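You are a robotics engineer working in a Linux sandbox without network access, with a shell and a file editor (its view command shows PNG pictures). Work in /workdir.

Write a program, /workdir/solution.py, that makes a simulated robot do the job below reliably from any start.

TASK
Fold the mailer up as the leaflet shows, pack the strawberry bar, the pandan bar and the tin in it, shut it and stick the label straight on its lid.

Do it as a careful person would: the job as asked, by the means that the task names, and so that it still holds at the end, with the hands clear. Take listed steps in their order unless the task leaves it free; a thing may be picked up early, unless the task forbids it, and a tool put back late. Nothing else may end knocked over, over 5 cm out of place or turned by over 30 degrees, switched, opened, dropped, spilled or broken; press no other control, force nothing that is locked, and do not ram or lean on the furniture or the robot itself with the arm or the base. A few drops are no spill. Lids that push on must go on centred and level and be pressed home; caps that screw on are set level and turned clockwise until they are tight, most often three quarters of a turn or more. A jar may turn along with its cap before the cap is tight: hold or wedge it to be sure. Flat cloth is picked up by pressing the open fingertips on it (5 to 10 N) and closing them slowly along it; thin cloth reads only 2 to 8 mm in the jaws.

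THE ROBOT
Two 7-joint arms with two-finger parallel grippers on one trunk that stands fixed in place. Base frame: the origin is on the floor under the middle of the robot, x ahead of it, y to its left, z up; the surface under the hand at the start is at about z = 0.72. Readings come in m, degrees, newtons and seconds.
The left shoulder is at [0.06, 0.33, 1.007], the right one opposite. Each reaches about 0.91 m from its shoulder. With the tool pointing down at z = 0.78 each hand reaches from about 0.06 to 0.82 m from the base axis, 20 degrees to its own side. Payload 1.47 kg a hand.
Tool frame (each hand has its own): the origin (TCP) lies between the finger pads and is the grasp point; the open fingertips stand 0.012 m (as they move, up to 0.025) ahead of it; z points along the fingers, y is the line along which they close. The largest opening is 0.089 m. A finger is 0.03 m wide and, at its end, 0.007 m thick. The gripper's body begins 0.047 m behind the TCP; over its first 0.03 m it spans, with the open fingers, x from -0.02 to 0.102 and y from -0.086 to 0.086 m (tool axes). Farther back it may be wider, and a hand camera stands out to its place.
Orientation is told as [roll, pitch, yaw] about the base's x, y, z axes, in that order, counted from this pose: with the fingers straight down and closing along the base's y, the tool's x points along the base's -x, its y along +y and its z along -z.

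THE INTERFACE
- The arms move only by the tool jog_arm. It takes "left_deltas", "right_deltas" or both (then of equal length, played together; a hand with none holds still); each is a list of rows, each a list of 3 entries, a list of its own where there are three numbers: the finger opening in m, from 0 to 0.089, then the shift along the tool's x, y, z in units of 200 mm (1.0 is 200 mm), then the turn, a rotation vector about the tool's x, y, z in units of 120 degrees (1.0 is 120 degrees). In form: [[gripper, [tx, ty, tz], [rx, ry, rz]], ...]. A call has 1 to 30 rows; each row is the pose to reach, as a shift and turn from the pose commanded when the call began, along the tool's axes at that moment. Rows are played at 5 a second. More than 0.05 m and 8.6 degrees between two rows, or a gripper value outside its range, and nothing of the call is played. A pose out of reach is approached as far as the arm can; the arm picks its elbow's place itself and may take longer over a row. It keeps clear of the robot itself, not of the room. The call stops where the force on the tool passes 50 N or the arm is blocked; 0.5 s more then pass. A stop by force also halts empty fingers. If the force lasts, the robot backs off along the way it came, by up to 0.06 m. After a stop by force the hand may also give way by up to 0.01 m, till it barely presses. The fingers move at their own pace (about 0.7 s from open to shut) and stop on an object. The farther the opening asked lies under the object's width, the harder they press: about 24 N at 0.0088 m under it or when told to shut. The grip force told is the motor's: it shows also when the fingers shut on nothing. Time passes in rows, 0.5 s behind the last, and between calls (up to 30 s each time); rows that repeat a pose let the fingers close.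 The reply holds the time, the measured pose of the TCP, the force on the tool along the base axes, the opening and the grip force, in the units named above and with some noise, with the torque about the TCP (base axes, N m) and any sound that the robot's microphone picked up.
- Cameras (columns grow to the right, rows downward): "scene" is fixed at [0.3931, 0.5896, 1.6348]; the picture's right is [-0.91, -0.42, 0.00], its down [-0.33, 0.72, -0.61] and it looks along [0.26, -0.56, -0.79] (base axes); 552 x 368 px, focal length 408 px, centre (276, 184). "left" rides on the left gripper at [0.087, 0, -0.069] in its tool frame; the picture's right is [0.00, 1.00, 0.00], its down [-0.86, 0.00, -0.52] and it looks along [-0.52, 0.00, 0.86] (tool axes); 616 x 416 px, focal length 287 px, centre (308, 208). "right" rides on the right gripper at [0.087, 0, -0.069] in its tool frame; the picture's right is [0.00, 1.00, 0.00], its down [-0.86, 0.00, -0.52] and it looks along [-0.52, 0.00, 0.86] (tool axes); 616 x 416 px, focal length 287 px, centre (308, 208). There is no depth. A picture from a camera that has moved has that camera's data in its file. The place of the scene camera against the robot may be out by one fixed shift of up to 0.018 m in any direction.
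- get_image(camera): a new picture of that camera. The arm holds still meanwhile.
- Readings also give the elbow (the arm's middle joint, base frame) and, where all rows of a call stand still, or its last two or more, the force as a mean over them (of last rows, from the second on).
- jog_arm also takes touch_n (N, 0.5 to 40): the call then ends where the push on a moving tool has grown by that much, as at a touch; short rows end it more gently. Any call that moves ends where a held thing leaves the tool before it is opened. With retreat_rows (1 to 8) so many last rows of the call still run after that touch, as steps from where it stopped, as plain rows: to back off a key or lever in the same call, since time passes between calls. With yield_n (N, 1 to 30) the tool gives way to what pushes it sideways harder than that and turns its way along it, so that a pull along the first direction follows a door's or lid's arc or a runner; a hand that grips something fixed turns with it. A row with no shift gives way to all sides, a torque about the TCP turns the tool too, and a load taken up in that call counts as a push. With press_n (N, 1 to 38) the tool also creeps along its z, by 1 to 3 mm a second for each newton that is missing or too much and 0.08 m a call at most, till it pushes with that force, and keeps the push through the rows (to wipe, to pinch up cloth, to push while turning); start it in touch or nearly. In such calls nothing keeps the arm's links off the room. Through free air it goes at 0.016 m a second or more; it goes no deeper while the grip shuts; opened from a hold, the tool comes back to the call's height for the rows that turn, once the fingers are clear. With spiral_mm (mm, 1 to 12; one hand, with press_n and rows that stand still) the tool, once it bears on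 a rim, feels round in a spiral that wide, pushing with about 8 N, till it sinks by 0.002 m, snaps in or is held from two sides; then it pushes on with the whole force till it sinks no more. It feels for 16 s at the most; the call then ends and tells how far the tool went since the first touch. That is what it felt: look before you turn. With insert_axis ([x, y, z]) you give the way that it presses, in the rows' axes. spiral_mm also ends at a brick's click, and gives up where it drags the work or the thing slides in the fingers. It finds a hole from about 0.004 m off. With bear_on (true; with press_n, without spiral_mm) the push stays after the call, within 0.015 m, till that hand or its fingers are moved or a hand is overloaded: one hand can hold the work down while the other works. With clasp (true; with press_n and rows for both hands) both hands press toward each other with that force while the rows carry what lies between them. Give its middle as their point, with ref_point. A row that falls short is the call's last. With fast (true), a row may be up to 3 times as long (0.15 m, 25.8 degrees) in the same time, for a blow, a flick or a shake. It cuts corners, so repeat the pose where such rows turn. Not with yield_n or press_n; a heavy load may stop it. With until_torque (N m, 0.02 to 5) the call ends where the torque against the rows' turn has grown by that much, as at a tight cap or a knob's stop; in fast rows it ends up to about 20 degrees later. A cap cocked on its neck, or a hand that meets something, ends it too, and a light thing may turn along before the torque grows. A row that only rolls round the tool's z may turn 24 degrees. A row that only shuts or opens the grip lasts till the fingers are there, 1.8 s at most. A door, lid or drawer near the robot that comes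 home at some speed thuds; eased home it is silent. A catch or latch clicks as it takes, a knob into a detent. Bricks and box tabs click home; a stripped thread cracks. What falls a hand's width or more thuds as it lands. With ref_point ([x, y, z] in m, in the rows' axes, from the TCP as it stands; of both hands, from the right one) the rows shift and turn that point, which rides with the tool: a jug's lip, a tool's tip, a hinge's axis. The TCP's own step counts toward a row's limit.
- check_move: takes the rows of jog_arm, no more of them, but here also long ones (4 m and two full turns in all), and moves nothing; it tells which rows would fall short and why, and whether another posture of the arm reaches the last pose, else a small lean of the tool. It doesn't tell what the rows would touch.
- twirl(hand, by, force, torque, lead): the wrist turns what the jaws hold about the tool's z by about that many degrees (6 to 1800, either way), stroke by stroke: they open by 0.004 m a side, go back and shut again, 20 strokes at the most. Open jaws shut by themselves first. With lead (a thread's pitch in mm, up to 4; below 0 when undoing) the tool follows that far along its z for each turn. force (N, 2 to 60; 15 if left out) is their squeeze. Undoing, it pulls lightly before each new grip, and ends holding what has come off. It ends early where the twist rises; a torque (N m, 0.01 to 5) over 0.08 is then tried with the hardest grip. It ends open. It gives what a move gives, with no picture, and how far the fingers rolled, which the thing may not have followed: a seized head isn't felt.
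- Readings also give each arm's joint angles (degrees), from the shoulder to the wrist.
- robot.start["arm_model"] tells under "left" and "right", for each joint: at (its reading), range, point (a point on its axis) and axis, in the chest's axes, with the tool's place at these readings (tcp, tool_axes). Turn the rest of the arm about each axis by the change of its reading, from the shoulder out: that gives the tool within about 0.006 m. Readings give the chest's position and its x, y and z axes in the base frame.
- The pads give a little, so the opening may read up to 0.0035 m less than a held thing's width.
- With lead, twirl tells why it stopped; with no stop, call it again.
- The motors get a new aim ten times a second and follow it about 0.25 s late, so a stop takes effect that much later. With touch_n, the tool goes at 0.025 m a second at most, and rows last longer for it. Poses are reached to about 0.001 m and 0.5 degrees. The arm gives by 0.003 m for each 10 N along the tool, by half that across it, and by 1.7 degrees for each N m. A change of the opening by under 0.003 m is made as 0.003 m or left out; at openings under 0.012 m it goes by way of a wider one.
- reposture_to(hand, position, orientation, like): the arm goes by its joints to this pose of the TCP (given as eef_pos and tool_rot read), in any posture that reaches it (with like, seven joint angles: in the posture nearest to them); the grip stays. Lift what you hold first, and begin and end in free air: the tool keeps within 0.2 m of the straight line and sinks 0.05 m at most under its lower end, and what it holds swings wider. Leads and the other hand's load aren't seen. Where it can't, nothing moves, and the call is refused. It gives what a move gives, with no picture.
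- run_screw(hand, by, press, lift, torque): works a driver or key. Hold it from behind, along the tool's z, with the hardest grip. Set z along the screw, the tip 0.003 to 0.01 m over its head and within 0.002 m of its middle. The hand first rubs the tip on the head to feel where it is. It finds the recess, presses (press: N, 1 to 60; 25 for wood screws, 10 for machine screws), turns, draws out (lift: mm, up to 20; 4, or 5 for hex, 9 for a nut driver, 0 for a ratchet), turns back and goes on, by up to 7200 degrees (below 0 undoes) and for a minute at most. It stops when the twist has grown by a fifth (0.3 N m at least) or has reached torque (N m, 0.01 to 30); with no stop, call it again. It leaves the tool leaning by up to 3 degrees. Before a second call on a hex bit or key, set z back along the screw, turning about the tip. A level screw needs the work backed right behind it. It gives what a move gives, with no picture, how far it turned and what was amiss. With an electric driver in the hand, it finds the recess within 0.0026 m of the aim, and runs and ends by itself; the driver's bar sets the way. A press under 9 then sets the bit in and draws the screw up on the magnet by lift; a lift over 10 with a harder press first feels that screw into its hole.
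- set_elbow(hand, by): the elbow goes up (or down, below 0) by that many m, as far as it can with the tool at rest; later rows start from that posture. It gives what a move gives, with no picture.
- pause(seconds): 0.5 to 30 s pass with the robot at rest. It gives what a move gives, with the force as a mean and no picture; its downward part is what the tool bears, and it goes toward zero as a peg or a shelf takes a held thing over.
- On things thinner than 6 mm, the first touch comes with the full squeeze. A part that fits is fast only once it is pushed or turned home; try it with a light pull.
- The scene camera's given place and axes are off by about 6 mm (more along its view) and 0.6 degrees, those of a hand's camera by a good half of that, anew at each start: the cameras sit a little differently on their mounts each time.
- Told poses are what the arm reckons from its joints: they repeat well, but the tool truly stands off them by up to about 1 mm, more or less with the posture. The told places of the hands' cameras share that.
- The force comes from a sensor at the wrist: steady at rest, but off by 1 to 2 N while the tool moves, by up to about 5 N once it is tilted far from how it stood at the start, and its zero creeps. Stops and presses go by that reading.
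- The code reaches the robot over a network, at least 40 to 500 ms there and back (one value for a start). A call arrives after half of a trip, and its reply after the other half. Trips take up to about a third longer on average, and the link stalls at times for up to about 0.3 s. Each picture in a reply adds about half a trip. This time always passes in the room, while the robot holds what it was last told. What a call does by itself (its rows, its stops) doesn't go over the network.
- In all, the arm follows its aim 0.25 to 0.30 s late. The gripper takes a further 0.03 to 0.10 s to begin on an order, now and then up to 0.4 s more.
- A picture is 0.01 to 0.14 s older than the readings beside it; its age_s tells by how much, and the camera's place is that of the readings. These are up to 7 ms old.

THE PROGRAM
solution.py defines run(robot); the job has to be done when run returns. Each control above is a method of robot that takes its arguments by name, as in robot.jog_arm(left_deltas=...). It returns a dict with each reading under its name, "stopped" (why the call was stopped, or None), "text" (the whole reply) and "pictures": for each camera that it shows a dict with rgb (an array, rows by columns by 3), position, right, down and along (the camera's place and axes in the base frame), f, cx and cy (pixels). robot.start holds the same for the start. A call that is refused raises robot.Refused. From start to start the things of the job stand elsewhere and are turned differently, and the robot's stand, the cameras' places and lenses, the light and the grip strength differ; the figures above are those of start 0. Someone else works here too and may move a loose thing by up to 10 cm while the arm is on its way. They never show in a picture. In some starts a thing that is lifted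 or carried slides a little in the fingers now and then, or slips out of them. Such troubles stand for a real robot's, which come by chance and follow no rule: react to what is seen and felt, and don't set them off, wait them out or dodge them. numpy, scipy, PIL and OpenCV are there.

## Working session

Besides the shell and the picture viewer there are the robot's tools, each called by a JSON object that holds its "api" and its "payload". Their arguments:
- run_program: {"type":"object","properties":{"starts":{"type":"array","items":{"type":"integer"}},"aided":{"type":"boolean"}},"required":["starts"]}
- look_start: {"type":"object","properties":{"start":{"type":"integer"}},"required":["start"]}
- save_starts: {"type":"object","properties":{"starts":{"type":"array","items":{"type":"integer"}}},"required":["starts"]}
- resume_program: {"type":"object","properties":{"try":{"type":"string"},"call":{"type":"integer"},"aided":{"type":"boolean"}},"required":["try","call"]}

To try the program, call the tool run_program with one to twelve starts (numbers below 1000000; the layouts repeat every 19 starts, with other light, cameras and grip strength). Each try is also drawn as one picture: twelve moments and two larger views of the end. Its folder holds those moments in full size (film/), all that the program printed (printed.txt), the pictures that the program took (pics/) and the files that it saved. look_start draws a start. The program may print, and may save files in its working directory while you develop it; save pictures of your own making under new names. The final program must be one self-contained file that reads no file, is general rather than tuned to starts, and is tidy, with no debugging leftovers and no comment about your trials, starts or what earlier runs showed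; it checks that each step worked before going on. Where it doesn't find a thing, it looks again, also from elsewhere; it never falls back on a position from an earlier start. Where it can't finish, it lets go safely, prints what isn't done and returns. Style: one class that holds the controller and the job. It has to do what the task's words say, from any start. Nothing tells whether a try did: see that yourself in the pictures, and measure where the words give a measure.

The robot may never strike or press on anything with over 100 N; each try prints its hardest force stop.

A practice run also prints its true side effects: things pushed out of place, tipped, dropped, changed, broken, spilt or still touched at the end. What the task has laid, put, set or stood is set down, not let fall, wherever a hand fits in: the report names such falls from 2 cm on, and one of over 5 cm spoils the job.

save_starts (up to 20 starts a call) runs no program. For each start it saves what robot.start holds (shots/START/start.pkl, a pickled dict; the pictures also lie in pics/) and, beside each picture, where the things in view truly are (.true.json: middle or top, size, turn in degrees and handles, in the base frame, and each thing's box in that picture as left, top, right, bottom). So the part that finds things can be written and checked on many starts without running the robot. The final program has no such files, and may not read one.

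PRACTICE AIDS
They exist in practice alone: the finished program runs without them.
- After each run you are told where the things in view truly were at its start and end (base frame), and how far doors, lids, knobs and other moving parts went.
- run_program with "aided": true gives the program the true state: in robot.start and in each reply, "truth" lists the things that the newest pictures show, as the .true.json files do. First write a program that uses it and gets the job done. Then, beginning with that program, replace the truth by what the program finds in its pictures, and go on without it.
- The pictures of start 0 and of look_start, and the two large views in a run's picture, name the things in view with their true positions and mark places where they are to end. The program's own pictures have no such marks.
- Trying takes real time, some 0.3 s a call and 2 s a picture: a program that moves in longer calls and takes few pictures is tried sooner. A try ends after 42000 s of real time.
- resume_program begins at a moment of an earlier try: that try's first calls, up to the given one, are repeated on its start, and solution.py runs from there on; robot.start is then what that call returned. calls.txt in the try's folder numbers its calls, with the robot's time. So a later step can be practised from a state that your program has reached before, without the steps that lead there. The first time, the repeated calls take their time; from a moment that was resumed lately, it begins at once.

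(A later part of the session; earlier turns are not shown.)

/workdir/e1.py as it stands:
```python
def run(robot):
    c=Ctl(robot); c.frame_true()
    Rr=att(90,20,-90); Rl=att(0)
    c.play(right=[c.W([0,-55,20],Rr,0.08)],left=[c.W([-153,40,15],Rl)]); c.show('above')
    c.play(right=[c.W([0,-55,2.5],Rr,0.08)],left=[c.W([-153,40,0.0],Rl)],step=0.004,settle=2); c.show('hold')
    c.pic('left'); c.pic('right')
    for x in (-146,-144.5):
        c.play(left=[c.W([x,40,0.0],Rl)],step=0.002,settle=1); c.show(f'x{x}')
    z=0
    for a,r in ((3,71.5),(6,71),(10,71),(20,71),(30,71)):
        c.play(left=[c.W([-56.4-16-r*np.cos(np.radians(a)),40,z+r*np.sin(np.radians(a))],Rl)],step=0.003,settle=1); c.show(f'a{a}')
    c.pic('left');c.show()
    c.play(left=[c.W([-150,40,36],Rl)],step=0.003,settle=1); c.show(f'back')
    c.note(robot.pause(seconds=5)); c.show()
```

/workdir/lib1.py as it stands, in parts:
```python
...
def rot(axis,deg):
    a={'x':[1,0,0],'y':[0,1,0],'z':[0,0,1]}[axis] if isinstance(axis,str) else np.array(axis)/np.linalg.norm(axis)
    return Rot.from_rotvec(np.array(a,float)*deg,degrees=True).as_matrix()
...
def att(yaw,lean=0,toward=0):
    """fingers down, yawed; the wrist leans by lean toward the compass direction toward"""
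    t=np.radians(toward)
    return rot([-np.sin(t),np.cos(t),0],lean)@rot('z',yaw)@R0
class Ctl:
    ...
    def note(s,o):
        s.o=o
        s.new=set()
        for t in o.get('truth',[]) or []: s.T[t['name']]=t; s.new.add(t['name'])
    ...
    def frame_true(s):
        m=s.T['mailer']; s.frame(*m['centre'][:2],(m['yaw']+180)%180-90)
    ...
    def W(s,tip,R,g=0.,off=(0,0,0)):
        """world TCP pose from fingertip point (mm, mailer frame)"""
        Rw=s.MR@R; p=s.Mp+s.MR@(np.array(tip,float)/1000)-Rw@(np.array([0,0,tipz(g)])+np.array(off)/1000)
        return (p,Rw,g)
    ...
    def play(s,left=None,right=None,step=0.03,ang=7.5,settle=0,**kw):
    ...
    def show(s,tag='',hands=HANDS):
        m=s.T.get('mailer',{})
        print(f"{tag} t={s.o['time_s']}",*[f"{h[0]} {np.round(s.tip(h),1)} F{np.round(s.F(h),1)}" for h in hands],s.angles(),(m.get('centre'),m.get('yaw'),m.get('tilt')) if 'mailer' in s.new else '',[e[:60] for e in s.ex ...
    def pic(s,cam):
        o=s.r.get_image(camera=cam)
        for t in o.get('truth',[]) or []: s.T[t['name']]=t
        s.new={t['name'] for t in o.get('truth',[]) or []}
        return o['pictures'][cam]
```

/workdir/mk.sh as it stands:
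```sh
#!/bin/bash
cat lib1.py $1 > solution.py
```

{"api": "run_program", "payload": {"starts": [8], "aided": true}}

```text
start 8: the program ran to its end; ended at 22 s after 14 calls; force stops 0; side effects: none; picture: runs/006_start8/film.png
truly, at the start (base frame, m): mailer middle [0.415, 0.062, 0.721], turned -90.0 degrees; strawberry bar middle [0.591, -0.286, 0.735], turned 170.0 degrees; mailer inside top [0.419, 0.062, 0.723], turned -90.0 degrees; pandan bar middle [0.58, -0.359, 0.735], turned 173.0 degrees; tin middle [0.479, -0.305, 0.738], turned 172.0 degrees; label middle [0.549, 0.342, 0.795], turned -88.0 degrees; mailer left back ear middle [0.508, 0.177, 0.721], turned to 0.0 degrees (shut 90.0, open 0.0); mailer left lid wing middle [0.601, 0.171, 0.721], turned to 0.0 degrees (shut 90.0, open 0.0); mailer back wall middle [0.509, 0.061, 0.721], turned to -0.0 degrees (shut 90.0, open 0.0); mailer left outer wall middle [0.415, 0.193, 0.721], turned to -0.0 degrees (shut 90.0, open 0.0); mailer left wall top middle [0.416, 0.234, 0.721], turned to 0.0 degrees (shut 90.0, open 0.0); mailer lid middle [0.601, 0.061, 0.721], turned to -0.0 degrees (shut 90.0, open 0.0); label feeder middle [0.586, 0.343, 0.757], turned -88.0 degrees; mailer left inner wall middle [0.416, 0.274, 0.721], turned to 0.0 degrees (shut 90.0, open 0.0); mailer left front ear middle [0.323, 0.178, 0.721], turned to -0.0 degrees (shut 90.0, open 0.0); mailer tuck flap middle [0.69, 0.06, 0.721], turned to -0.0 degrees (shut 90.0, open 0.0)
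truly, at the end (base frame, m): mailer middle [0.415, 0.062, 0.721], turned -90.0 degrees; strawberry bar middle [0.591, -0.286, 0.735], turned 170.0 degrees; mailer inside top [0.419, 0.062, 0.723], turned -90.0 degrees; pandan bar middle [0.58, -0.359, 0.735], turned 173.0 degrees; label middle [0.549, 0.342, 0.795], turned -88.0 degrees; mailer right outer wall middle [0.414, -0.069, 0.721], turned to -0.0 degrees (shut 90.0, open 0.0); mailer front wall middle [0.321, 0.062, 0.721], turned to 0.0 degrees (shut 90.0, open 0.0); mailer right wall top middle [0.414, -0.11, 0.721], turned to 0.0 degrees (shut 90.0, open 0.0); mailer right front ear middle [0.321, -0.053, 0.721], turned to -0.0 degrees (shut 90.0, open 0.0); mailer right back ear middle [0.507, -0.054, 0.721], turned to 0.0 degrees (shut 90.0, open 0.0); mailer left front ear middle [0.323, 0.178, 0.721], turned to -0.0 degrees (shut 90.0, open 0.0); mailer back wall middle [0.509, 0.061, 0.721], turned to -0.0 degrees (shut 90.0, open 0.0); mailer right inner wall middle [0.413, -0.15, 0.721], turned to 0.0 degrees (shut 90.0, open 0.0); mailer left outer wall middle [0.415, 0.193, 0.721], turned to -0.0 degrees (shut 90.0, open 0.0); mailer right lid wing middle [0.6, -0.049, 0.721], turned to 0.0 degrees (shut 90.0, open 0.0); mailer lid middle [0.601, 0.061, 0.721], turned to -0.0 degrees (shut 90.0, open 0.0)
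truly, parts that move: mailer left back ear turns from 90 (shut) to 0 (open) degrees: 0 at the start, 0 to 0 on the way, 0 at the end; mailer left lid wing turns from 90 (shut) to 0 (open) degrees: 0 at the start, 0 to 0 on the way, 0 at the end; mailer back wall turns from 90 (shut) to 0 (open) degrees: -0 at the start, -0 to -0 on the way, -0 at the end; mailer left outer wall turns from 90 (shut) to 0 (open) degrees: -0 at the start, -0 to -0 on the way, -0 at the end; mailer left wall top turns from 90 (shut) to 0 (open) degrees: 0 at the start, 0 to 0 on the way, 0 at the end; mailer lid turns from 90 (shut) to 0 (open) degrees: -0 at the start, -0 to -0 on the way, -0 at the end; mailer left inner wall turns from 90 (shut) to 0 (open) degrees: 0 at the start, 0 to 0 on the way, 0 at the end; mailer left front ear turns from 90 (shut) to 0 (open) degrees: -0 at the start, -0 to -0 on the way, -0 at the end
!! off right 26.9 7.9 None ['right hand out of reach, approached as far as the arm can: row 13 (row 13: joint 7 at its end (1 is at the shoulder); short by 0.027 m and 8.0 degrees)']
above t=3.3 l [-154.2   40.2   15.1] F[0.  0.2 0.1] r [ -0.6 -69.6  42.7] F[ 0.2 -0.2  0. ] {} ([0.415, 0.062, 0.721], -90.0, 0) ['right hand out of reach, approached as far as the arm can: r']
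!! off right 35.1 7.4 None ['right hand out of reach, approached as far as the arm can: row 3 (row 3: joint 7 at its end (1 is at the shoulder); short by 0.004 m and 2.0 degrees)']
hold t=4.5 l [-153.5   40.2   11.5] F[-0.2  0.   0. ] r [ -2.  -66.3  35.7] F[ 0.  -0.2  0. ] {} ([0.415, 0.062, 0.721], -90.0, 0) ['right hand out of reach, approached as far as the arm can: r']
x-146 t=6.3 l [-145.9   40.5   11.6] F[-0.2 -0.2  0.1] r [ -1.8 -66.4  35.7] F[ 0.1 -0.2 -0.1] {} ([0.415, 0.062, 0.721], -90.0, 0) 
x-144.5 t=7.3 l [-145.    40.9   11.4] F[-0.2  0.   0. ] r [ -1.9 -66.4  35.7] F[ 0.1 -0.3  0. ] {} ([0.415, 0.062, 0.721], -90.0, 0) 
a3 t=8.5 l [-143.9   40.1   14.6] F[-0.1 -0.1  0. ] r [ -1.9 -66.4  35.7] F[ 0.1 -0.2 -0.1] {} ([0.415, 0.062, 0.721], -90.0, 0) 
a6 t=9.7 l [-143.8   40.3   18.9] F[-0.1  0.1  0.1] r [ -1.9 -66.4  35.6] F[ 0.  -0.2  0. ] {} ([0.415, 0.062, 0.721], -90.0, 0) 
a10 t=10.9 l [-142.7   40.1   23.5] F[ 0.   0.1 -0.1] r [ -1.9 -66.4  35.7] F[ 0.  -0.2  0. ] {} ([0.415, 0.062, 0.721], -90.0, 0) 
a20 t=12.8 l [-139.8   40.4   35.8] F[0.  0.2 0.1] r [ -1.8 -66.4  35.6] F[ 0.2 -0.3 -0.1] {} ([0.415, 0.062, 0.721], -90.0, 0) 
a30 t=14.6 l [-134.2   39.8   46.5] F[-0.2  0.   0.1] r [ -1.9 -66.4  35.6] F[ 0.2 -0.2 -0.2] {} ([0.415, 0.062, 0.721], -90.0, 0) 
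 t=14.6 l [-134.2   39.8   46.5] F[-0.2  0.   0.1] r [ -1.9 -66.4  35.6] F[ 0.2 -0.2 -0.2] {} ([0.415, 0.062, 0.721], -90.0, 0) 
back t=16.7 l [-150.7   40.2   47.3] F[-0.1  0.1  0.1] r [ -1.8 -66.4  35.7] F[ 0.2 -0.1 -0.1] {} ([0.415, 0.062, 0.721], -90.0, 0) 
 t=22.2 l [-150.6   40.2   47.3] F[-0.1  0.   0.1] r [ -1.9 -66.4  35.7] F[ 0.  -0.2 -0.1] {} ([0.415, 0.062, 0.721], -90.0, 0)
```

```bash
cd /workdir; sed -i 's/Rr=att(90,20,-90)/Rr=att(-90,20,-90)/' e1.py; ./mk.sh e1.py
```

```text
(no output)
```

{"api": "run_program", "payload": {"starts": [8], "aided": true}}

```text
start 8: the program ran to its end; ended at 23 s after 14 calls; force stops 0; side effects: mailer is still touched; picture: runs/007_start8/film.png
truly, at the start (base frame, m): mailer middle [0.415, 0.062, 0.721], turned -90.0 degrees; strawberry bar middle [0.591, -0.286, 0.735], turned 170.0 degrees; mailer inside top [0.419, 0.062, 0.723], turned -90.0 degrees; pandan bar middle [0.58, -0.359, 0.735], turned 173.0 degrees; tin middle [0.479, -0.305, 0.738], turned 172.0 degrees; label middle [0.549, 0.342, 0.795], turned -88.0 degrees; mailer left back ear middle [0.508, 0.177, 0.721], turned to 0.0 degrees (shut 90.0, open 0.0); mailer left lid wing middle [0.601, 0.171, 0.721], turned to 0.0 degrees (shut 90.0, open 0.0); mailer back wall middle [0.509, 0.061, 0.721], turned to -0.0 degrees (shut 90.0, open 0.0); mailer left outer wall middle [0.415, 0.193, 0.721], turned to -0.0 degrees (shut 90.0, open 0.0); mailer left wall top middle [0.416, 0.234, 0.721], turned to 0.0 degrees (shut 90.0, open 0.0); mailer lid middle [0.601, 0.061, 0.721], turned to -0.0 degrees (shut 90.0, open 0.0); label feeder middle [0.586, 0.343, 0.757], turned -88.0 degrees; mailer left inner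 wall middle [0.416, 0.274, 0.721], turned to 0.0 degrees (shut 90.0, open 0.0); mailer left front ear middle [0.323, 0.178, 0.721], turned to -0.0 degrees (shut 90.0, open 0.0); mailer tuck flap middle [0.69, 0.06, 0.721], turned to -0.0 degrees (shut 90.0, open 0.0)
truly, at the end (base frame, m): mailer middle [0.417, 0.062, 0.721], turned -91.0 degrees; strawberry bar middle [0.591, -0.286, 0.735], turned 170.0 degrees; mailer inside top [0.421, 0.062, 0.723], turned -91.0 degrees; pandan bar middle [0.58, -0.359, 0.735], turned 173.0 degrees; label middle [0.549, 0.342, 0.795], turned -88.0 degrees; mailer right outer wall middle [0.414, -0.069, 0.721], turned to 0.0 degrees (shut 90.0, open 0.0); mailer front wall middle [0.323, 0.064, 0.722], turned to 0.3 degrees (shut 90.0, open 0.0); mailer right back ear middle [0.507, -0.054, 0.722], turned to 0.0 degrees (shut 90.0, open 0.0); mailer right front ear middle [0.322, -0.051, 0.722], turned to 0.0 degrees (shut 90.0, open 0.0); mailer back wall middle [0.511, 0.061, 0.721], turned to -0.0 degrees (shut 90.0, open 0.0); mailer right wall top middle [0.414, -0.109, 0.721], turned to -0.0 degrees (shut 90.0, open 0.0); mailer left front ear middle [0.326, 0.179, 0.722], turned to 0.0 degrees (shut 90.0, open 0.0); mailer right inner wall middle [0.413, -0.15, 0.721], turned to -0.0 degrees (shut 90.0, open 0.0); mailer left outer wall middle [0.419, 0.193, 0.721], turned to -0.0 degrees (shut 90.0, open 0.0); mailer right lid wing middle [0.601, -0.051, 0.722], turned to 0.0 degrees (shut 90.0, open 0.0); mailer lid middle [0.603, 0.059, 0.721], turned to -0.0 degrees (shut 90.0, open 0.0)
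truly, parts that move: mailer left back ear turns from 90 (shut) to 0 (open) degrees: 0 at the start, 0 to 0 on the way, 0 at the end; mailer left lid wing turns from 90 (shut) to 0 (open) degrees: 0 at the start, 0 to 0 on the way, 0 at the end; mailer back wall turns from 90 (shut) to 0 (open) degrees: -0 at the start, -0 to -0 on the way, -0 at the end; mailer left outer wall turns from 90 (shut) to 0 (open) degrees: -0 at the start, -0 to -0 on the way, -0 at the end; mailer left wall top turns from 90 (shut) to 0 (open) degrees: 0 at the start, 0 to 0 on the way, 0 at the end; mailer lid turns from 90 (shut) to 0 (open) degrees: -0 at the start, -0 to -0 on the way, -0 at the end; mailer left inner wall turns from 90 (shut) to 0 (open) degrees: 0 at the start, 0 to 0 on the way, 0 at the end; mailer left front ear turns from 90 (shut) to 0 (open) degrees: -0 at the start, -0 to -0 on the way, 0 at the end
above t=3.2 l [-153.4   39.8   15.2] F[0.1 0.3 0. ] r [  0.6 -56.   19.6] F[ 0.  -0.6 -0.2] {} ([0.415, 0.062, 0.721], -90.0, 0) 
hold t=5.2 l [-153.3   40.2    0.3] F[-0.1  0.1  0.1] r [  1.2 -55.6   8. ] F[-2.  -2.7 11.5] {} ([0.415, 0.062, 0.721], -90.0, 0) 
x-146 t=7.0 l [-146.8   40.5    0.2] F[-0.4  0.3  0.1] r [  1.3 -55.5   8. ] F[-1.9 -2.7 11.6] {} ([0.415, 0.062, 0.721], -90.0, 0) 
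x-144.5 t=8.1 l [-145.9   41.    -0.1] F[-3.5  0.7  1.3] r [  1.5 -55.5   7.8] F[-1.4 -2.3 11.2] {} ([0.415, 0.062, 0.721], -91.0, 0) 
a3 t=9.3 l [-145.5   41.     3.4] F[-2.7  1.  -0.5] r [  1.7 -55.4   7.9] F[-1.2 -2.2 11.1] {'front': 2.4} ([0.416, 0.062, 0.721], -91.0, 0) 
a6 t=10.5 l [-144.9   40.9    7.1] F[-2.6  0.5 -1.1] r [  1.8 -55.3   7.7] F[-0.8 -2.  10.9] {'front': 4.8} ([0.416, 0.062, 0.722], -91.0, 0) 
a10 t=11.7 l [-143.    40.4   13. ] F[-0.1  0.  -0.1] r [  1.9 -55.1   7.7] F[-0.8 -1.6 10.9] {} ([0.417, 0.062, 0.721], -91.0, 0) 
a20 t=13.5 l [-139.2   40.2   24.7] F[-0.1  0.  -0.1] r [  1.8 -55.1   7.7] F[-0.7 -1.7 10.8] {} ([0.417, 0.062, 0.721], -91.0, 0) 
a30 t=15.3 l [-133.9   40.6   36.2] F[-0.2  0.1  0. ] r [  1.8 -55.1   7.7] F[-0.8 -1.6 10.8] {} ([0.417, 0.062, 0.721], -91.0, 0) 
 t=15.3 l [-133.9   40.6   36.2] F[-0.2  0.1  0. ] r [  1.8 -55.1   7.7] F[-0.8 -1.6 10.8] {} ([0.417, 0.062, 0.721], -91.0, 0) 
back t=17.4 l [-150.5   40.2   36.3] F[0.1 0.1 0. ] r [  1.9 -55.1   7.7] F[-0.9 -1.7 10.8] {} ([0.417, 0.062, 0.721], -91.0, 0) 
 t=23.0 l [-150.4   40.2   36.3] F[ 0.   0.  -0.1] r [  1.9 -55.    7.7] F[-0.9 -1.8 10.8] {} ([0.417, 0.062, 0.721], -91.0, 0)
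```

```bash
cd /workdir; cat > e1.py <<'E'
def run(robot):
    c=Ctl(robot); c.frame_true()
    Rr=att(-90,20,-90); Rl=att(0)
    c.play(right=[c.W([35,-40,20],Rr,0.089)],left=[c.W([-153,-40,15],Rl)]); c.show('above')
    c.play(right=[c.W([35,-40,0],Rr,0.089)],left=[c.W([-153,-40,0.0],Rl)],step=0.004,settle=2); c.show('hold')
    c.pic('left'); c.pic('right')
    def P(a,r): return c.W([-56.4-16-r*np.cos(np.radians(a)),-40,r*np.sin(np.radians(a))],Rl)
    c.play(left=[P(0,75),P(0,71.5),P(3,71),P(8,70.5),P(15,70),P(25,70)]); c.show('lift')
    c.play(left=[P(35,70),P(45,70)]); c.show('lift')
    c.play(left=[P(45,85)]); c.show('off')
    c.note(robot.pause(seconds=3)); c.show()
    c.pic('left');c.show()
E
./mk.sh e1.py
```

```text
(no output)
```

{"api": "run_program", "payload": {"starts": [8], "aided": true}}

```text
start 8: the program ran to its end; ended at 14 s after 9 calls; force stops 0; side effects: mailer is still touched; mailer back is still touched; picture: runs/008_start8/film.png
truly, at the start (base frame, m): mailer middle [0.415, 0.062, 0.721], turned -90.0 degrees; strawberry bar middle [0.591, -0.286, 0.735], turned 170.0 degrees; mailer inside top [0.419, 0.062, 0.723], turned -90.0 degrees; pandan bar middle [0.58, -0.359, 0.735], turned 173.0 degrees; tin middle [0.479, -0.305, 0.738], turned 172.0 degrees; label middle [0.549, 0.342, 0.795], turned -88.0 degrees; mailer left back ear middle [0.508, 0.177, 0.721], turned to 0.0 degrees (shut 90.0, open 0.0); mailer left lid wing middle [0.601, 0.171, 0.721], turned to 0.0 degrees (shut 90.0, open 0.0); mailer back wall middle [0.509, 0.061, 0.721], turned to -0.0 degrees (shut 90.0, open 0.0); mailer left outer wall middle [0.415, 0.193, 0.721], turned to -0.0 degrees (shut 90.0, open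 0.0); mailer left wall top middle [0.416, 0.234, 0.721], turned to 0.0 degrees (shut 90.0, open 0.0); mailer lid middle [0.601, 0.061, 0.721], turned to -0.0 degrees (shut 90.0, open 0.0); label feeder middle [0.586, 0.343, 0.757], turned -88.0 degrees; mailer left inner wall middle [0.416, 0.274, 0.721], turned to 0.0 degrees (shut 90.0, open 0.0); mailer left front ear middle [0.323, 0.178, 0.721], turned to -0.0 degrees (shut 90.0, open 0.0); mailer tuck flap middle [0.69, 0.06, 0.721], turned to -0.0 degrees (shut 90.0, open 0.0)
truly, at the end (base frame, m): mailer middle [0.417, 0.062, 0.721], turned -90.0 degrees; strawberry bar middle [0.591, -0.286, 0.735], turned 170.0 degrees; mailer inside top [0.421, 0.062, 0.723], turned -90.0 degrees; pandan bar middle [0.58, -0.359, 0.735], turned 173.0 degrees; label middle [0.549, 0.342, 0.795], turned -88.0 degrees; mailer back wall middle [0.511, 0.062, 0.721], turned to -0.0 degrees (shut 90.0, open 0.0); mailer right back ear middle [0.509, -0.054, 0.722], turned to 0.0 degrees (shut 90.0, open 0.0); mailer right outer wall middle [0.416, -0.069, 0.722], turned to 0.0 degrees (shut 90.0, open 0.0); mailer front wall middle [0.323, 0.063, 0.721], turned to 0.0 degrees (shut 90.0, open 0.0); mailer right front ear middle [0.323, -0.052, 0.722], turned to 0.0 degrees (shut 90.0, open 0.0); mailer right wall top middle [0.415, -0.109, 0.722], turned to 0.0 degrees (shut 90.0, open 0.0); mailer lid middle [0.603, 0.061, 0.722], turned to 0.0 degrees (shut 90.0, open 0.0); mailer right lid wing middle [0.602, -0.049, 0.722], turned to 0.0 degrees (shut 90.0, open 0.0); mailer left back ear middle [0.51, 0.177, 0.722], turned to 0.0 degrees (shut 90.0, open 0.0); mailer right inner wall middle [0.415, -0.15, 0.722],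 turned to -0.0 degrees (shut 90.0, open 0.0); mailer left outer wall middle [0.418, 0.193, 0.721], turned to -0.0 degrees (shut 90.0, open 0.0)
truly, parts that move: mailer left back ear turns from 90 (shut) to 0 (open) degrees: 0 at the start, 0 to 0 on the way, 0 at the end; mailer left lid wing turns from 90 (shut) to 0 (open) degrees: 0 at the start, 0 to 0 on the way, 0 at the end; mailer back wall turns from 90 (shut) to 0 (open) degrees: -0 at the start, -0 to -0 on the way, -0 at the end; mailer left outer wall turns from 90 (shut) to 0 (open) degrees: -0 at the start, -0 to -0 on the way, -0 at the end; mailer left wall top turns from 90 (shut) to 0 (open) degrees: 0 at the start, 0 to 0 on the way, 0 at the end; mailer lid turns from 90 (shut) to 0 (open) degrees: -0 at the start, -0 to -0 on the way, 0 at the end; mailer left inner wall turns from 90 (shut) to 0 (open) degrees: 0 at the start, 0 to 0 on the way, 0 at the end; mailer left front ear turns from 90 (shut) to 0 (open) degrees: -0 at the start, -0 to -0 on the way, 0 at the end
above t=4.0 l [-153.5  -39.7   15.4] F[0.  0.3 0.2] r [ 35.6 -39.9  20.6] F[ 0.1 -0.3 -0.1] {} ([0.415, 0.062, 0.721], -90.0, 0) 
hold t=6.0 l [-153.6  -39.5    0.4] F[-0.1  0.   0. ] r [ 36.  -39.5   7.7] F[-3.8 -2.9 14.2] {} ([0.415, 0.062, 0.721], -90.0, 0) 
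lift t=8.2 l [-136.7  -39.4   29.5] F[-0.2  0.2  0.2] r [ 37.5 -39.    7.9] F[-1.2 -1.8 13.3] {} ([0.417, 0.062, 0.721], -90.0, 0) 
lift t=9.2 l [-122.7  -39.5   50.1] F[-0.1  0.1  0.2] r [ 37.6 -39.    7.9] F[-1.2 -1.7 13.4] {} ([0.417, 0.062, 0.721], -90.0, 0) 
off t=10.0 l [-132.8  -39.4   60.3] F[0.2 0.  0. ] r [ 37.6 -39.    7.9] F[-1.2 -1.8 13.3] {} ([0.417, 0.062, 0.721], -90.0, 0) 
 t=13.6 l [-132.9  -39.4   60.4] F[0.2 0.1 0. ] r [ 37.6 -39.    7.9] F[-1.3 -1.7 13.3] {} ([0.417, 0.062, 0.721], -90.0, 0) 
 t=13.6 l [-132.9  -39.4   60.4] F[0.2 0.1 0. ] r [ 37.6 -39.    7.9] F[-1.3 -1.7 13.3] {} ([0.417, 0.062, 0.721], -90.0, 0)
```

```bash
cd /workdir; cat > e1.py <<'E'
def run(robot):
    c=Ctl(robot); c.frame_true()
    Rr=att(-90,20,-90); Rl=att(0)
    c.play(right=[c.W([35,-40,20],Rr,0.089)],left=[c.W([-153,-40,15],Rl)]); c.show('above')
    c.play(right=[c.W([35,-40,0],Rr,0.089)],left=[c.W([-153,-40,0.0],Rl)],step=0.004,settle=2); c.show('hold')
    c.pic('left'); c.pic('right')
    def P(a,r): return c.W([-56.4-16-r*np.cos(np.radians(a)),-40,r*np.sin(np.radians(a))],Rl)
    c.play(left=[P(0,75),P(0,69)]); c.show('push')
    for a,r in ((4,68),(8,67),(15,66),(25,65),(35,64),(45,62)):
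        c.play(left=[P(a,r)]); c.show(f'lift{a}')
    c.pic('left');c.show()
    c.play(left=[c.W([-150,-40,44],Rl)]); c.show('off')
    c.note(robot.pause(seconds=3)); c.show()
E
./mk.sh e1.py
```

```text
(no output)
```

{"api": "run_program", "payload": {"starts": [8], "aided": true}}

```text
start 8: the program ran to its end; ended at 16 s after 14 calls; force stops 0; side effects: mailer is still touched; mailer back is still touched; picture: runs/009_start8/film.png
truly, at the start (base frame, m): mailer middle [0.415, 0.062, 0.721], turned -90.0 degrees; strawberry bar middle [0.591, -0.286, 0.735], turned 170.0 degrees; mailer inside top [0.419, 0.062, 0.723], turned -90.0 degrees; pandan bar middle [0.58, -0.359, 0.735], turned 173.0 degrees; tin middle [0.479, -0.305, 0.738], turned 172.0 degrees; label middle [0.549, 0.342, 0.795], turned -88.0 degrees; mailer left back ear middle [0.508, 0.177, 0.721], turned to 0.0 degrees (shut 90.0, open 0.0); mailer left lid wing middle [0.601, 0.171, 0.721], turned to 0.0 degrees (shut 90.0, open 0.0); mailer back wall middle [0.509, 0.061, 0.721], turned to -0.0 degrees (shut 90.0, open 0.0); mailer left outer wall middle [0.415, 0.193, 0.721], turned to -0.0 degrees (shut 90.0, open 0.0); mailer left wall top middle [0.416, 0.234, 0.721], turned to 0.0 degrees (shut 90.0, open 0.0); mailer lid middle [0.601, 0.061, 0.721], turned to -0.0 degrees (shut 90.0, open 0.0); label feeder middle [0.586, 0.343, 0.757], turned -88.0 degrees; mailer left inner wall middle [0.416, 0.274, 0.721], turned to 0.0 degrees (shut 90.0, open 0.0); mailer left front ear middle [0.323, 0.178, 0.721], turned to -0.0 degrees (shut 90.0, open 0.0); mailer tuck flap middle [0.69, 0.06, 0.721], turned to -0.0 degrees (shut 90.0, open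 0.0)
truly, at the end (base frame, m): mailer middle [0.42, 0.062, 0.721], turned -90.0 degrees; strawberry bar middle [0.591, -0.286, 0.735], turned 170.0 degrees; mailer inside top [0.424, 0.062, 0.723], turned -90.0 degrees; pandan bar middle [0.58, -0.359, 0.735], turned 173.0 degrees; label middle [0.549, 0.342, 0.795], turned -88.0 degrees; mailer back wall middle [0.514, 0.062, 0.721], turned to -0.0 degrees (shut 90.0, open 0.0); mailer right back ear middle [0.512, -0.053, 0.722], turned to 0.0 degrees (shut 90.0, open 0.0); mailer right outer wall middle [0.419, -0.069, 0.721], turned to 0.0 degrees (shut 90.0, open 0.0); mailer front wall middle [0.327, 0.063, 0.722], turned to 0.0 degrees (shut 90.0, open 0.0); mailer right front ear middle [0.327, -0.052, 0.722], turned to 0.0 degrees (shut 90.0, open 0.0); mailer right wall top middle [0.419, -0.109, 0.721], turned to -0.0 degrees (shut 90.0, open 0.0); mailer lid middle [0.607, 0.061, 0.722], turned to 0.0 degrees (shut 90.0, open 0.0); mailer right lid wing middle [0.605, -0.049, 0.722], turned to 0.0 degrees (shut 90.0, open 0.0); mailer left back ear middle [0.514, 0.177, 0.722], turned to 0.0 degrees (shut 90.0, open 0.0); mailer right inner wall middle [0.419, -0.15, 0.721], turned to -0.0 degrees (shut 90.0, open 0.0); mailer left outer wall middle [0.421, 0.193, 0.721], turned to -0.0 degrees (shut 90.0, open 0.0)
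truly, parts that move: mailer left back ear turns from 90 (shut) to 0 (open) degrees: 0 at the start, 0 to 0 on the way, 0 at the end; mailer left lid wing turns from 90 (shut) to 0 (open) degrees: 0 at the start, 0 to 0 on the way, 0 at the end; mailer back wall turns from 90 (shut) to 0 (open) degrees: -0 at the start, -0 to -0 on the way, -0 at the end; mailer left outer wall turns from 90 (shut) to 0 (open) degrees: -0 at the start, -0 to -0 on the way, -0 at the end; mailer left wall top turns from 90 (shut) to 0 (open) degrees: 0 at the start, 0 to 0 on the way, 0 at the end; mailer lid turns from 90 (shut) to 0 (open) degrees: -0 at the start, -0 to -0 on the way, 0 at the end; mailer left inner wall turns from 90 (shut) to 0 (open) degrees: 0 at the start, 0 to 0 on the way, 0 at the end; mailer left front ear turns from 90 (shut) to 0 (open) degrees: -0 at the start, -0 to -0 on the way, 0 at the end
above t=3.2 l [-153.3  -40.3   15.4] F[0.  0.2 0.1] r [ 35.3 -40.6  19.9] F[ 0.  -0.3  0. ] {} ([0.415, 0.062, 0.721], -90.0, 0) 
hold t=5.4 l [-153.7  -40.     0.9] F[0.  0.1 0.1] r [ 36.  -39.9   7.9] F[-4.5 -2.9 16.1] {} ([0.415, 0.062, 0.721], -90.0, 0) 
push t=6.5 l [-145.4  -39.     0. ] F[-6.8  1.3  3.1] r [ 37.4 -39.6   7.7] F[-1.3 -1.7 14.1] {} ([0.417, 0.062, 0.721], -90.0, 0) 
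lift4 t=7.3 l [-144.   -38.7    3.5] F[-5.2 -0.3 -0.6] r [ 38.1 -39.3   7.7] F[-0.4 -1.2 13.2] {'front': 2.7} ([0.418, 0.062, 0.721], -90.0, 0) 
lift8 t=8.2 l [-142.3  -38.9    8.2] F[-6.   0.3 -0.9] r [ 38.4 -39.5   7.9] F[ 1.  -0.7 12.7] {'front': 6.1} ([0.419, 0.062, 0.721], -90.0, 0) 
lift15 t=9.0 l [-140.9  -38.8   15.3] F[-5.8 -0.1 -1.5] r [ 38.7 -39.4   7.8] F[ 1.6 -0.4 11.9] {'front': 11.2} ([0.42, 0.062, 0.721], -90.0, 0) 
lift25 t=9.8 l [-131.9  -39.5   27.5] F[ 0.  -0.2  0. ] r [ 38.8 -39.4   7.8] F[ 1.4 -0.5 12. ] {} ([0.42, 0.062, 0.721], -90.0, 0) 
lift35 t=10.6 l [-125.3  -39.9   36.7] F[0.2 0.1 0.1] r [ 38.8 -39.4   7.8] F[ 1.4 -0.6 12. ] {} ([0.42, 0.062, 0.721], -90.0, 0) 
lift45 t=11.4 l [-117.1  -39.4   44.3] F[-0.1  0.1  0. ] r [ 38.7 -39.4   7.8] F[ 1.4 -0.6 12. ] {} ([0.42, 0.062, 0.721], -90.0, 0) 
 t=11.4 l [-117.1  -39.4   44.3] F[-0.1  0.1  0. ] r [ 38.7 -39.4   7.8] F[ 1.4 -0.6 12. ] {} ([0.42, 0.062, 0.721], -90.0, 0) 
off t=12.5 l [-150.3  -39.6   43.9] F[-0.2 -0.1  0.2] r [ 38.7 -39.4   7.8] F[ 1.5 -0.6 12.1] {} ([0.42, 0.062, 0.721], -90.0, 0) 
 t=16.1 l [-150.2  -39.6   43.9] F[-0.1  0.1  0.2] r [ 38.7 -39.4   7.8] F[ 1.4 -0.5 12.1] {} ([0.42, 0.062, 0.721], -90.0, 0)
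```

```bash
cd /workdir; cat > e1.py <<'E'
def run(robot):
    c=Ctl(robot); c.frame_true()
    Rr=att(-90,20,-90); Rl=att(0,10,0)
    c.play(right=[c.W([25,-40,20],Rr,0.06)],left=[c.W([-140,-40,15],Rl,0,(-16,0,0))]); c.show('above')
    c.play(right=[c.W([22,-40,-6],Rr,0.06)],left=[c.W([-140,-40,0.0],Rl,0,(-16,0,0))],step=0.004,settle=2); c.show('hold')
    c.pic('left'); c.pic('right')
    def P(a,r): return c.W([-56.4-r*np.cos(np.radians(a)),-40,r*np.sin(np.radians(a))],Rl,0,(-16,0,0))
    c.play(left=[P(0,75),P(0,66)]); c.show('push')
    for a,r in ((8,65),(14,63),(20,62),(26,61),(32,60),(38,60),(45,60),(55,60)):
        c.play(left=[P(a,r)]); c.show(f'lift{a}')
    c.play(left=[c.W([-150,-40,50],Rl)]); c.show('off')
    c.note(robot.pause(seconds=3)); c.show()
E
./mk.sh e1.py
```

```text
(no output)
```

{"api": "run_program", "payload": {"starts": [8], "aided": true}}

```text
start 8: the program ran to its end; ended at 18 s after 15 calls; force stops 0; side effects: mailer is still touched; mailer back is still touched; picture: runs/010_start8/film.png
truly, at the start (base frame, m): mailer middle [0.415, 0.062, 0.721], turned -90.0 degrees; strawberry bar middle [0.591, -0.286, 0.735], turned 170.0 degrees; mailer inside top [0.419, 0.062, 0.723], turned -90.0 degrees; pandan bar middle [0.58, -0.359, 0.735], turned 173.0 degrees; tin middle [0.479, -0.305, 0.738], turned 172.0 degrees; label middle [0.549, 0.342, 0.795], turned -88.0 degrees; mailer left back ear middle [0.508, 0.177, 0.721], turned to 0.0 degrees (shut 90.0, open 0.0); mailer left lid wing middle [0.601, 0.171, 0.721], turned to 0.0 degrees (shut 90.0, open 0.0); mailer back wall middle [0.509, 0.061, 0.721], turned to -0.0 degrees (shut 90.0, open 0.0); mailer left outer wall middle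 [0.415, 0.193, 0.721], turned to -0.0 degrees (shut 90.0, open 0.0); mailer left wall top middle [0.416, 0.234, 0.721], turned to 0.0 degrees (shut 90.0, open 0.0); mailer lid middle [0.601, 0.061, 0.721], turned to -0.0 degrees (shut 90.0, open 0.0); label feeder middle [0.586, 0.343, 0.757], turned -88.0 degrees; mailer left inner wall middle [0.416, 0.274, 0.721], turned to 0.0 degrees (shut 90.0, open 0.0); mailer left front ear middle [0.323, 0.178, 0.721], turned to -0.0 degrees (shut 90.0, open 0.0); mailer tuck flap middle [0.69, 0.06, 0.721], turned to -0.0 degrees (shut 90.0, open 0.0)
truly, at the end (base frame, m): mailer middle [0.415, 0.062, 0.721], turned -90.0 degrees; strawberry bar middle [0.591, -0.286, 0.735], turned 170.0 degrees; mailer inside top [0.419, 0.062, 0.723], turned -90.0 degrees; pandan bar middle [0.58, -0.359, 0.735], turned 173.0 degrees; label middle [0.549, 0.342, 0.795], turned -88.0 degrees; mailer back wall middle [0.509, 0.062, 0.721], turned to 0.0 degrees (shut 90.0, open 0.0); mailer right outer wall middle [0.414, -0.069, 0.721], turned to 0.0 degrees (shut 90.0, open 0.0); mailer front wall middle [0.321, 0.063, 0.721], turned to 0.0 degrees (shut 90.0, open 0.0); mailer right back ear middle [0.507, -0.054, 0.721], turned to 0.0 degrees (shut 90.0, open 0.0); mailer right front ear middle [0.322, -0.053, 0.721], turned to 0.0 degrees (shut 90.0, open 0.0); mailer right inner wall middle [0.414, -0.15, 0.722], turned to -0.0 degrees (shut 90.0, open 0.0); mailer lid middle [0.601, 0.061, 0.721], turned to -0.0 degrees (shut 90.0, open 0.0); mailer right lid wing middle [0.6, -0.049, 0.721], turned to 0.0 degrees (shut 90.0, open 0.0); mailer left back ear middle [0.508, 0.177, 0.721], turned to 0.0 degrees (shut 90.0, open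 0.0); mailer left front ear middle [0.323, 0.178, 0.722], turned to -0.0 degrees (shut 90.0, open 0.0); mailer left outer wall middle [0.416, 0.193, 0.721], turned to -0.0 degrees (shut 90.0, open 0.0)
truly, parts that move: mailer left back ear turns from 90 (shut) to 0 (open) degrees: 0 at the start, 0 to 0 on the way, 0 at the end; mailer left lid wing turns from 90 (shut) to 0 (open) degrees: 0 at the start, 0 to 0 on the way, 0 at the end; mailer back wall turns from 90 (shut) to 0 (open) degrees: -0 at the start, -0 to -0 on the way, 0 at the end; mailer left outer wall turns from 90 (shut) to 0 (open) degrees: -0 at the start, -0 to -0 on the way, -0 at the end; mailer left wall top turns from 90 (shut) to 0 (open) degrees: 0 at the start, 0 to 0 on the way, 0 at the end; mailer lid turns from 90 (shut) to 0 (open) degrees: -0 at the start, -0 to -0 on the way, -0 at the end; mailer left inner wall turns from 90 (shut) to 0 (open) degrees: 0 at the start, 0 to 0 on the way, 0 at the end; mailer left front ear turns from 90 (shut) to 0 (open) degrees: -0 at the start, -0 to -0 on the way, -0 at the end
 far as the arm can: ro']
!! off left 31.4 0.3 None ['left hand out of reach, approached as far as the arm can: row 1 (row 1: the arm would meet the other arm; short by 0.016 m and 0.0 degrees)']
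lift20 t=9.4 l [-153.8  -39.5    3.1] F[-0.1 -0.4  0.2] r [ 24.7 -40.4   7.5] F[-5.  -5.2 26.1] {} ([0.415, 0.062, 0.721], -90.0, 0) ['left hand out of reach, approached as far as the arm can: ro']
!! off left 37.7 0.3 None ['left hand out of reach, approached as far as the arm can: row 1 (row 1: the arm would meet the other arm; short by 0.019 m and 0.0 degrees)']
lift26 t=10.2 l [-153.8  -39.5    3.1] F[ 0.  -0.4  0.1] r [ 24.7 -40.4   7.5] F[-5.  -5.2 26.1] {} ([0.415, 0.062, 0.721], -90.0, 0) ['left hand out of reach, approached as far as the arm can: ro']
!! off left 44.0 0.3 None ['left hand out of reach, approached as far as the arm can: row 1 (row 1: the arm would meet the other arm; short by 0.022 m and 0.0 degrees)']
lift32 t=11.1 l [-153.8  -39.5    3.1] F[-0.2 -0.3  0.3] r [ 24.7 -40.4   7.5] F[-4.9 -5.2 26.2] {} ([0.415, 0.062, 0.721], -90.0, 0) ['left hand out of reach, approached as far as the arm can: ro']
!! off left 50.2 0.3 None ['left hand out of reach, approached as far as the arm can: row 1 (row 1: the arm would meet the other arm; short by 0.025 m and 0.0 degrees)']
lift38 t=11.9 l [-153.8  -39.5    3.1] F[-0.1 -0.3  0.3] r [ 24.7 -40.4   7.5] F[-4.9 -5.2 26.1] {} ([0.415, 0.062, 0.721], -90.0, 0) ['left hand out of reach, approached as far as the arm can: ro']
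!! off left 57.6 0.3 None ['left hand out of reach, approached as far as the arm can: row 1 (row 1: the arm would meet the other arm; short by 0.029 m and 0.0 degrees)']
lift45 t=12.7 l [-153.8  -39.5    3.1] F[-0.1 -0.4  0.1] r [ 24.7 -40.4   7.5] F[-4.9 -5.2 26.1] {} ([0.415, 0.062, 0.721], -90.0, 0) ['left hand out of reach, approached as far as the arm can: ro']
!! off left 67.9 0.3 None ['left hand out of reach, approached as far as the arm can: row 1 (row 1: the arm would meet the other arm; short by 0.023 m and 0.0 degrees)']
lift55 t=13.5 l [-153.8  -39.5    3.1] F[-0.1 -0.3  0.2] r [ 24.7 -40.4   7.5] F[-4.9 -5.2 26. ] {} ([0.415, 0.062, 0.721], -90.0, 0) ['left hand out of reach, approached as far as the arm can: ro']
off t=14.7 l [-149.7  -40.    50. ] F[ 0.  -0.2  0. ] r [ 24.7 -40.4   7.5] F[-4.7 -5.1 25.9] {} ([0.415, 0.062, 0.721], -90.0, 0) 
 t=18.2 l [-149.7  -40.2   49.8] F[ 0.1 -0.3  0. ] r [ 24.7 -40.3   7.5] F[-4.9 -5.1 26. ] {} ([0.415, 0.062, 0.721], -90.0, 0)
```

```bash
cd /workdir; cat > e1.py <<'E'
def run(robot):
    c=Ctl(robot); c.MR=np.eye(3); c.Mp=np.zeros(3)
    RL=rot('x',50)@att(90)
    RL=rot('x',-50)@att(90)
    RL=att(90,80,90)
    def look(RR,g):
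        c.play(right=[(np.array([0.45,-0.12,0.90]),RR,g)],settle=3); c.pic('left'); print(c.o['right_eef_pos'],c.o['right_tool_rot'],c.o['right_grip_width'],c.o['left_eef_pos'],c.o['left_tool_rot'])
    c.play(left=[(np.array([0.45,0.25,1.0]),att(90),0.089)],right=[(np.array([0.45,-0.2,0.95]),att(0),0.089)])
    c.play(left=[(np.array([0.45,0.25,1.0]),att(180),0.089),(np.array([0.45,0.25,1.0]),att(270),0.089)])
    c.play(left=[(np.array([0.45,0.02,1.0]),att(270,59,90),0.089)])
    look(att(0),0.089); look(att(0),0.0); look(att(-90),0.0); look(att(-90),0.089); look(att(-179),0.0)
    c.pic('scene')
E
./mk.sh e1.py
```

```text
(no output)
```

{"api": "run_program", "payload": {"starts": [1]}}

```text
start 1: the program ran to its end; ended at 21 s after 15 calls; force stops 0; side effects: none; picture: runs/011_start1/film.png
truly, at the start (base frame, m): mailer middle [0.372, -0.025, 0.721], turned -97.0 degrees; strawberry bar middle [0.545, -0.291, 0.735], turned -102.0 degrees; mailer inside top [0.376, -0.025, 0.723], turned -97.0 degrees; pandan bar middle [0.618, -0.303, 0.735], turned -99.0 degrees; tin middle [0.561, -0.403, 0.738], turned -100.0 degrees; label middle [0.544, 0.245, 0.795], turned -93.0 degrees; mailer left outer wall middle [0.388, 0.105, 0.721], turned to -0.0 degrees (shut 90.0, open 0.0); mailer left wall top middle [0.394, 0.146, 0.721], turned to 0.0 degrees (shut 90.0, open 0.0); mailer right inner wall middle [0.346, -0.235, 0.721], turned to 0.0 degrees (shut 90.0, open 0.0); sample board middle [0.568, -0.335, 0.723], turned -100.0 degrees; mailer left front ear middle [0.295, 0.101, 0.721], turned to -0.0 degrees (shut 90.0, open 0.0); mailer left back ear middle [0.478, 0.078, 0.721], turned to 0.0 degrees (shut 90.0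, open 0.0); mailer left inner wall middle [0.399, 0.186, 0.721], turned to 0.0 degrees (shut 90.0, open 0.0); mailer right wall top middle [0.351, -0.195, 0.721], turned to 0.0 degrees (shut 90.0, open 0.0); mailer front wall middle [0.279, -0.013, 0.721], turned to 0.0 degrees (shut 90.0, open 0.0); mailer back wall middle [0.466, -0.036, 0.721], turned to -0.0 degrees (shut 90.0, open 0.0)
truly, at the end (base frame, m): mailer middle [0.372, -0.025, 0.721], turned -97.0 degrees; strawberry bar middle [0.545, -0.291, 0.735], turned -102.0 degrees; mailer inside top [0.376, -0.025, 0.723], turned -97.0 degrees; pandan bar middle [0.618, -0.303, 0.735], turned -99.0 degrees; tin middle [0.561, -0.403, 0.738], turned -100.0 degrees; label middle [0.544, 0.245, 0.795], turned -93.0 degrees; mailer right back ear middle [0.45, -0.151, 0.721], turned to 0.0 degrees (shut 90.0, open 0.0); mailer back wall middle [0.466, -0.036, 0.721], turned to -0.0 degrees (shut 90.0, open 0.0); mailer right lid wing middle [0.543, -0.157, 0.721], turned to 0.0 degrees (shut 90.0, open 0.0); mailer right outer wall middle [0.356, -0.155, 0.721], turned to -0.0 degrees (shut 90.0, open 0.0); mailer right wall top middle [0.351, -0.195, 0.721], turned to 0.0 degrees (shut 90.0, open 0.0); mailer lid middle [0.557, -0.048, 0.721], turned to -0.0 degrees (shut 90.0, open 0.0); mailer right inner wall middle [0.346, -0.235, 0.721], turned to 0.0 degrees (shut 90.0, open 0.0); mailer right front ear middle [0.266, -0.128, 0.721], turned to -0.0 degrees (shut 90.0, open 0.0); mailer left back ear middle [0.478, 0.078, 0.721], turned to 0.0 degrees (shut 90.0, open 0.0); mailer front wall middle [0.279, -0.013, 0.721], turned to 0.0 degrees (shut 90.0, open 0.0)
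truly, parts that move: mailer left outer wall turns from 90 (shut) to 0 (open) degrees: -0 at the start, -0 to -0 on the way, -0 at the end; mailer left wall top turns from 90 (shut) to 0 (open) degrees: 0 at the start, 0 to 0 on the way, 0 at the end; mailer right inner wall turns from 90 (shut) to 0 (open) degrees: 0 at the start, 0 to 0 on the way, 0 at the end; mailer left front ear turns from 90 (shut) to 0 (open) degrees: -0 at the start, -0 to -0 on the way, -0 at the end; mailer left back ear turns from 90 (shut) to 0 (open) degrees: 0 at the start, 0 to 0 on the way, 0 at the end; mailer left inner wall turns from 90 (shut) to 0 (open) degrees: 0 at the start, 0 to 0 on the way, 0 at the end; mailer right wall top turns from 90 (shut) to 0 (open) degrees: 0 at the start, 0 to 0 on the way, 0 at the end; mailer front wall turns from 90 (shut) to 0 (open) degrees: 0 at the start, 0 to 0 on the way, 0 at the end
[0.4498, -0.1201, 0.8996] [0.0, 0.0, 0.0] 0.0888 [0.4501, 0.0199, 1.0004] [0.1, -58.8, -89.9]
[0.4498, -0.1201, 0.8996] [0.0, 0.0, 0.0] 0.0 [0.4501, 0.0199, 1.0004] [0.1, -58.8, -89.9]
!! off right 0.8 69.9 None ['right hand out of reach, approached as far as the arm can: row 4 (row 4: joint 7 at its end (1 is at the shoulder); short by 0.0 m and 10.0 degrees)']
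[0.4506, -0.1195, 0.9001] [0.0, 0.1, -20.1] 0.0 [0.4501, 0.02, 1.0004] [0.1, -58.8, -89.8]
!! off right 0.4 69.9 None ['right hand out of reach, approached as far as the arm can: row 1 (row 1: joint 7 at its end (1 is at the shoulder); short by 0.0 m and 7.0 degrees)']
[0.4503, -0.1202, 0.8998] [-0.1, 0.1, -20.1] 0.0888 [0.4501, 0.0199, 1.0004] [0.1, -58.8, -89.9]
!! off right 0.3 93.9 None ['right hand out of reach, approached as far as the arm can: row 1 (row 1: joint 7 at its end (1 is at the shoulder); short by 0.0 m and 7.0 degrees)']
[0.4503, -0.1202, 0.8997] [-0.1, 0.1, -20.1] 0.0 [0.4501, 0.0199, 1.0004] [0.1, -58.8, -89.9]
```

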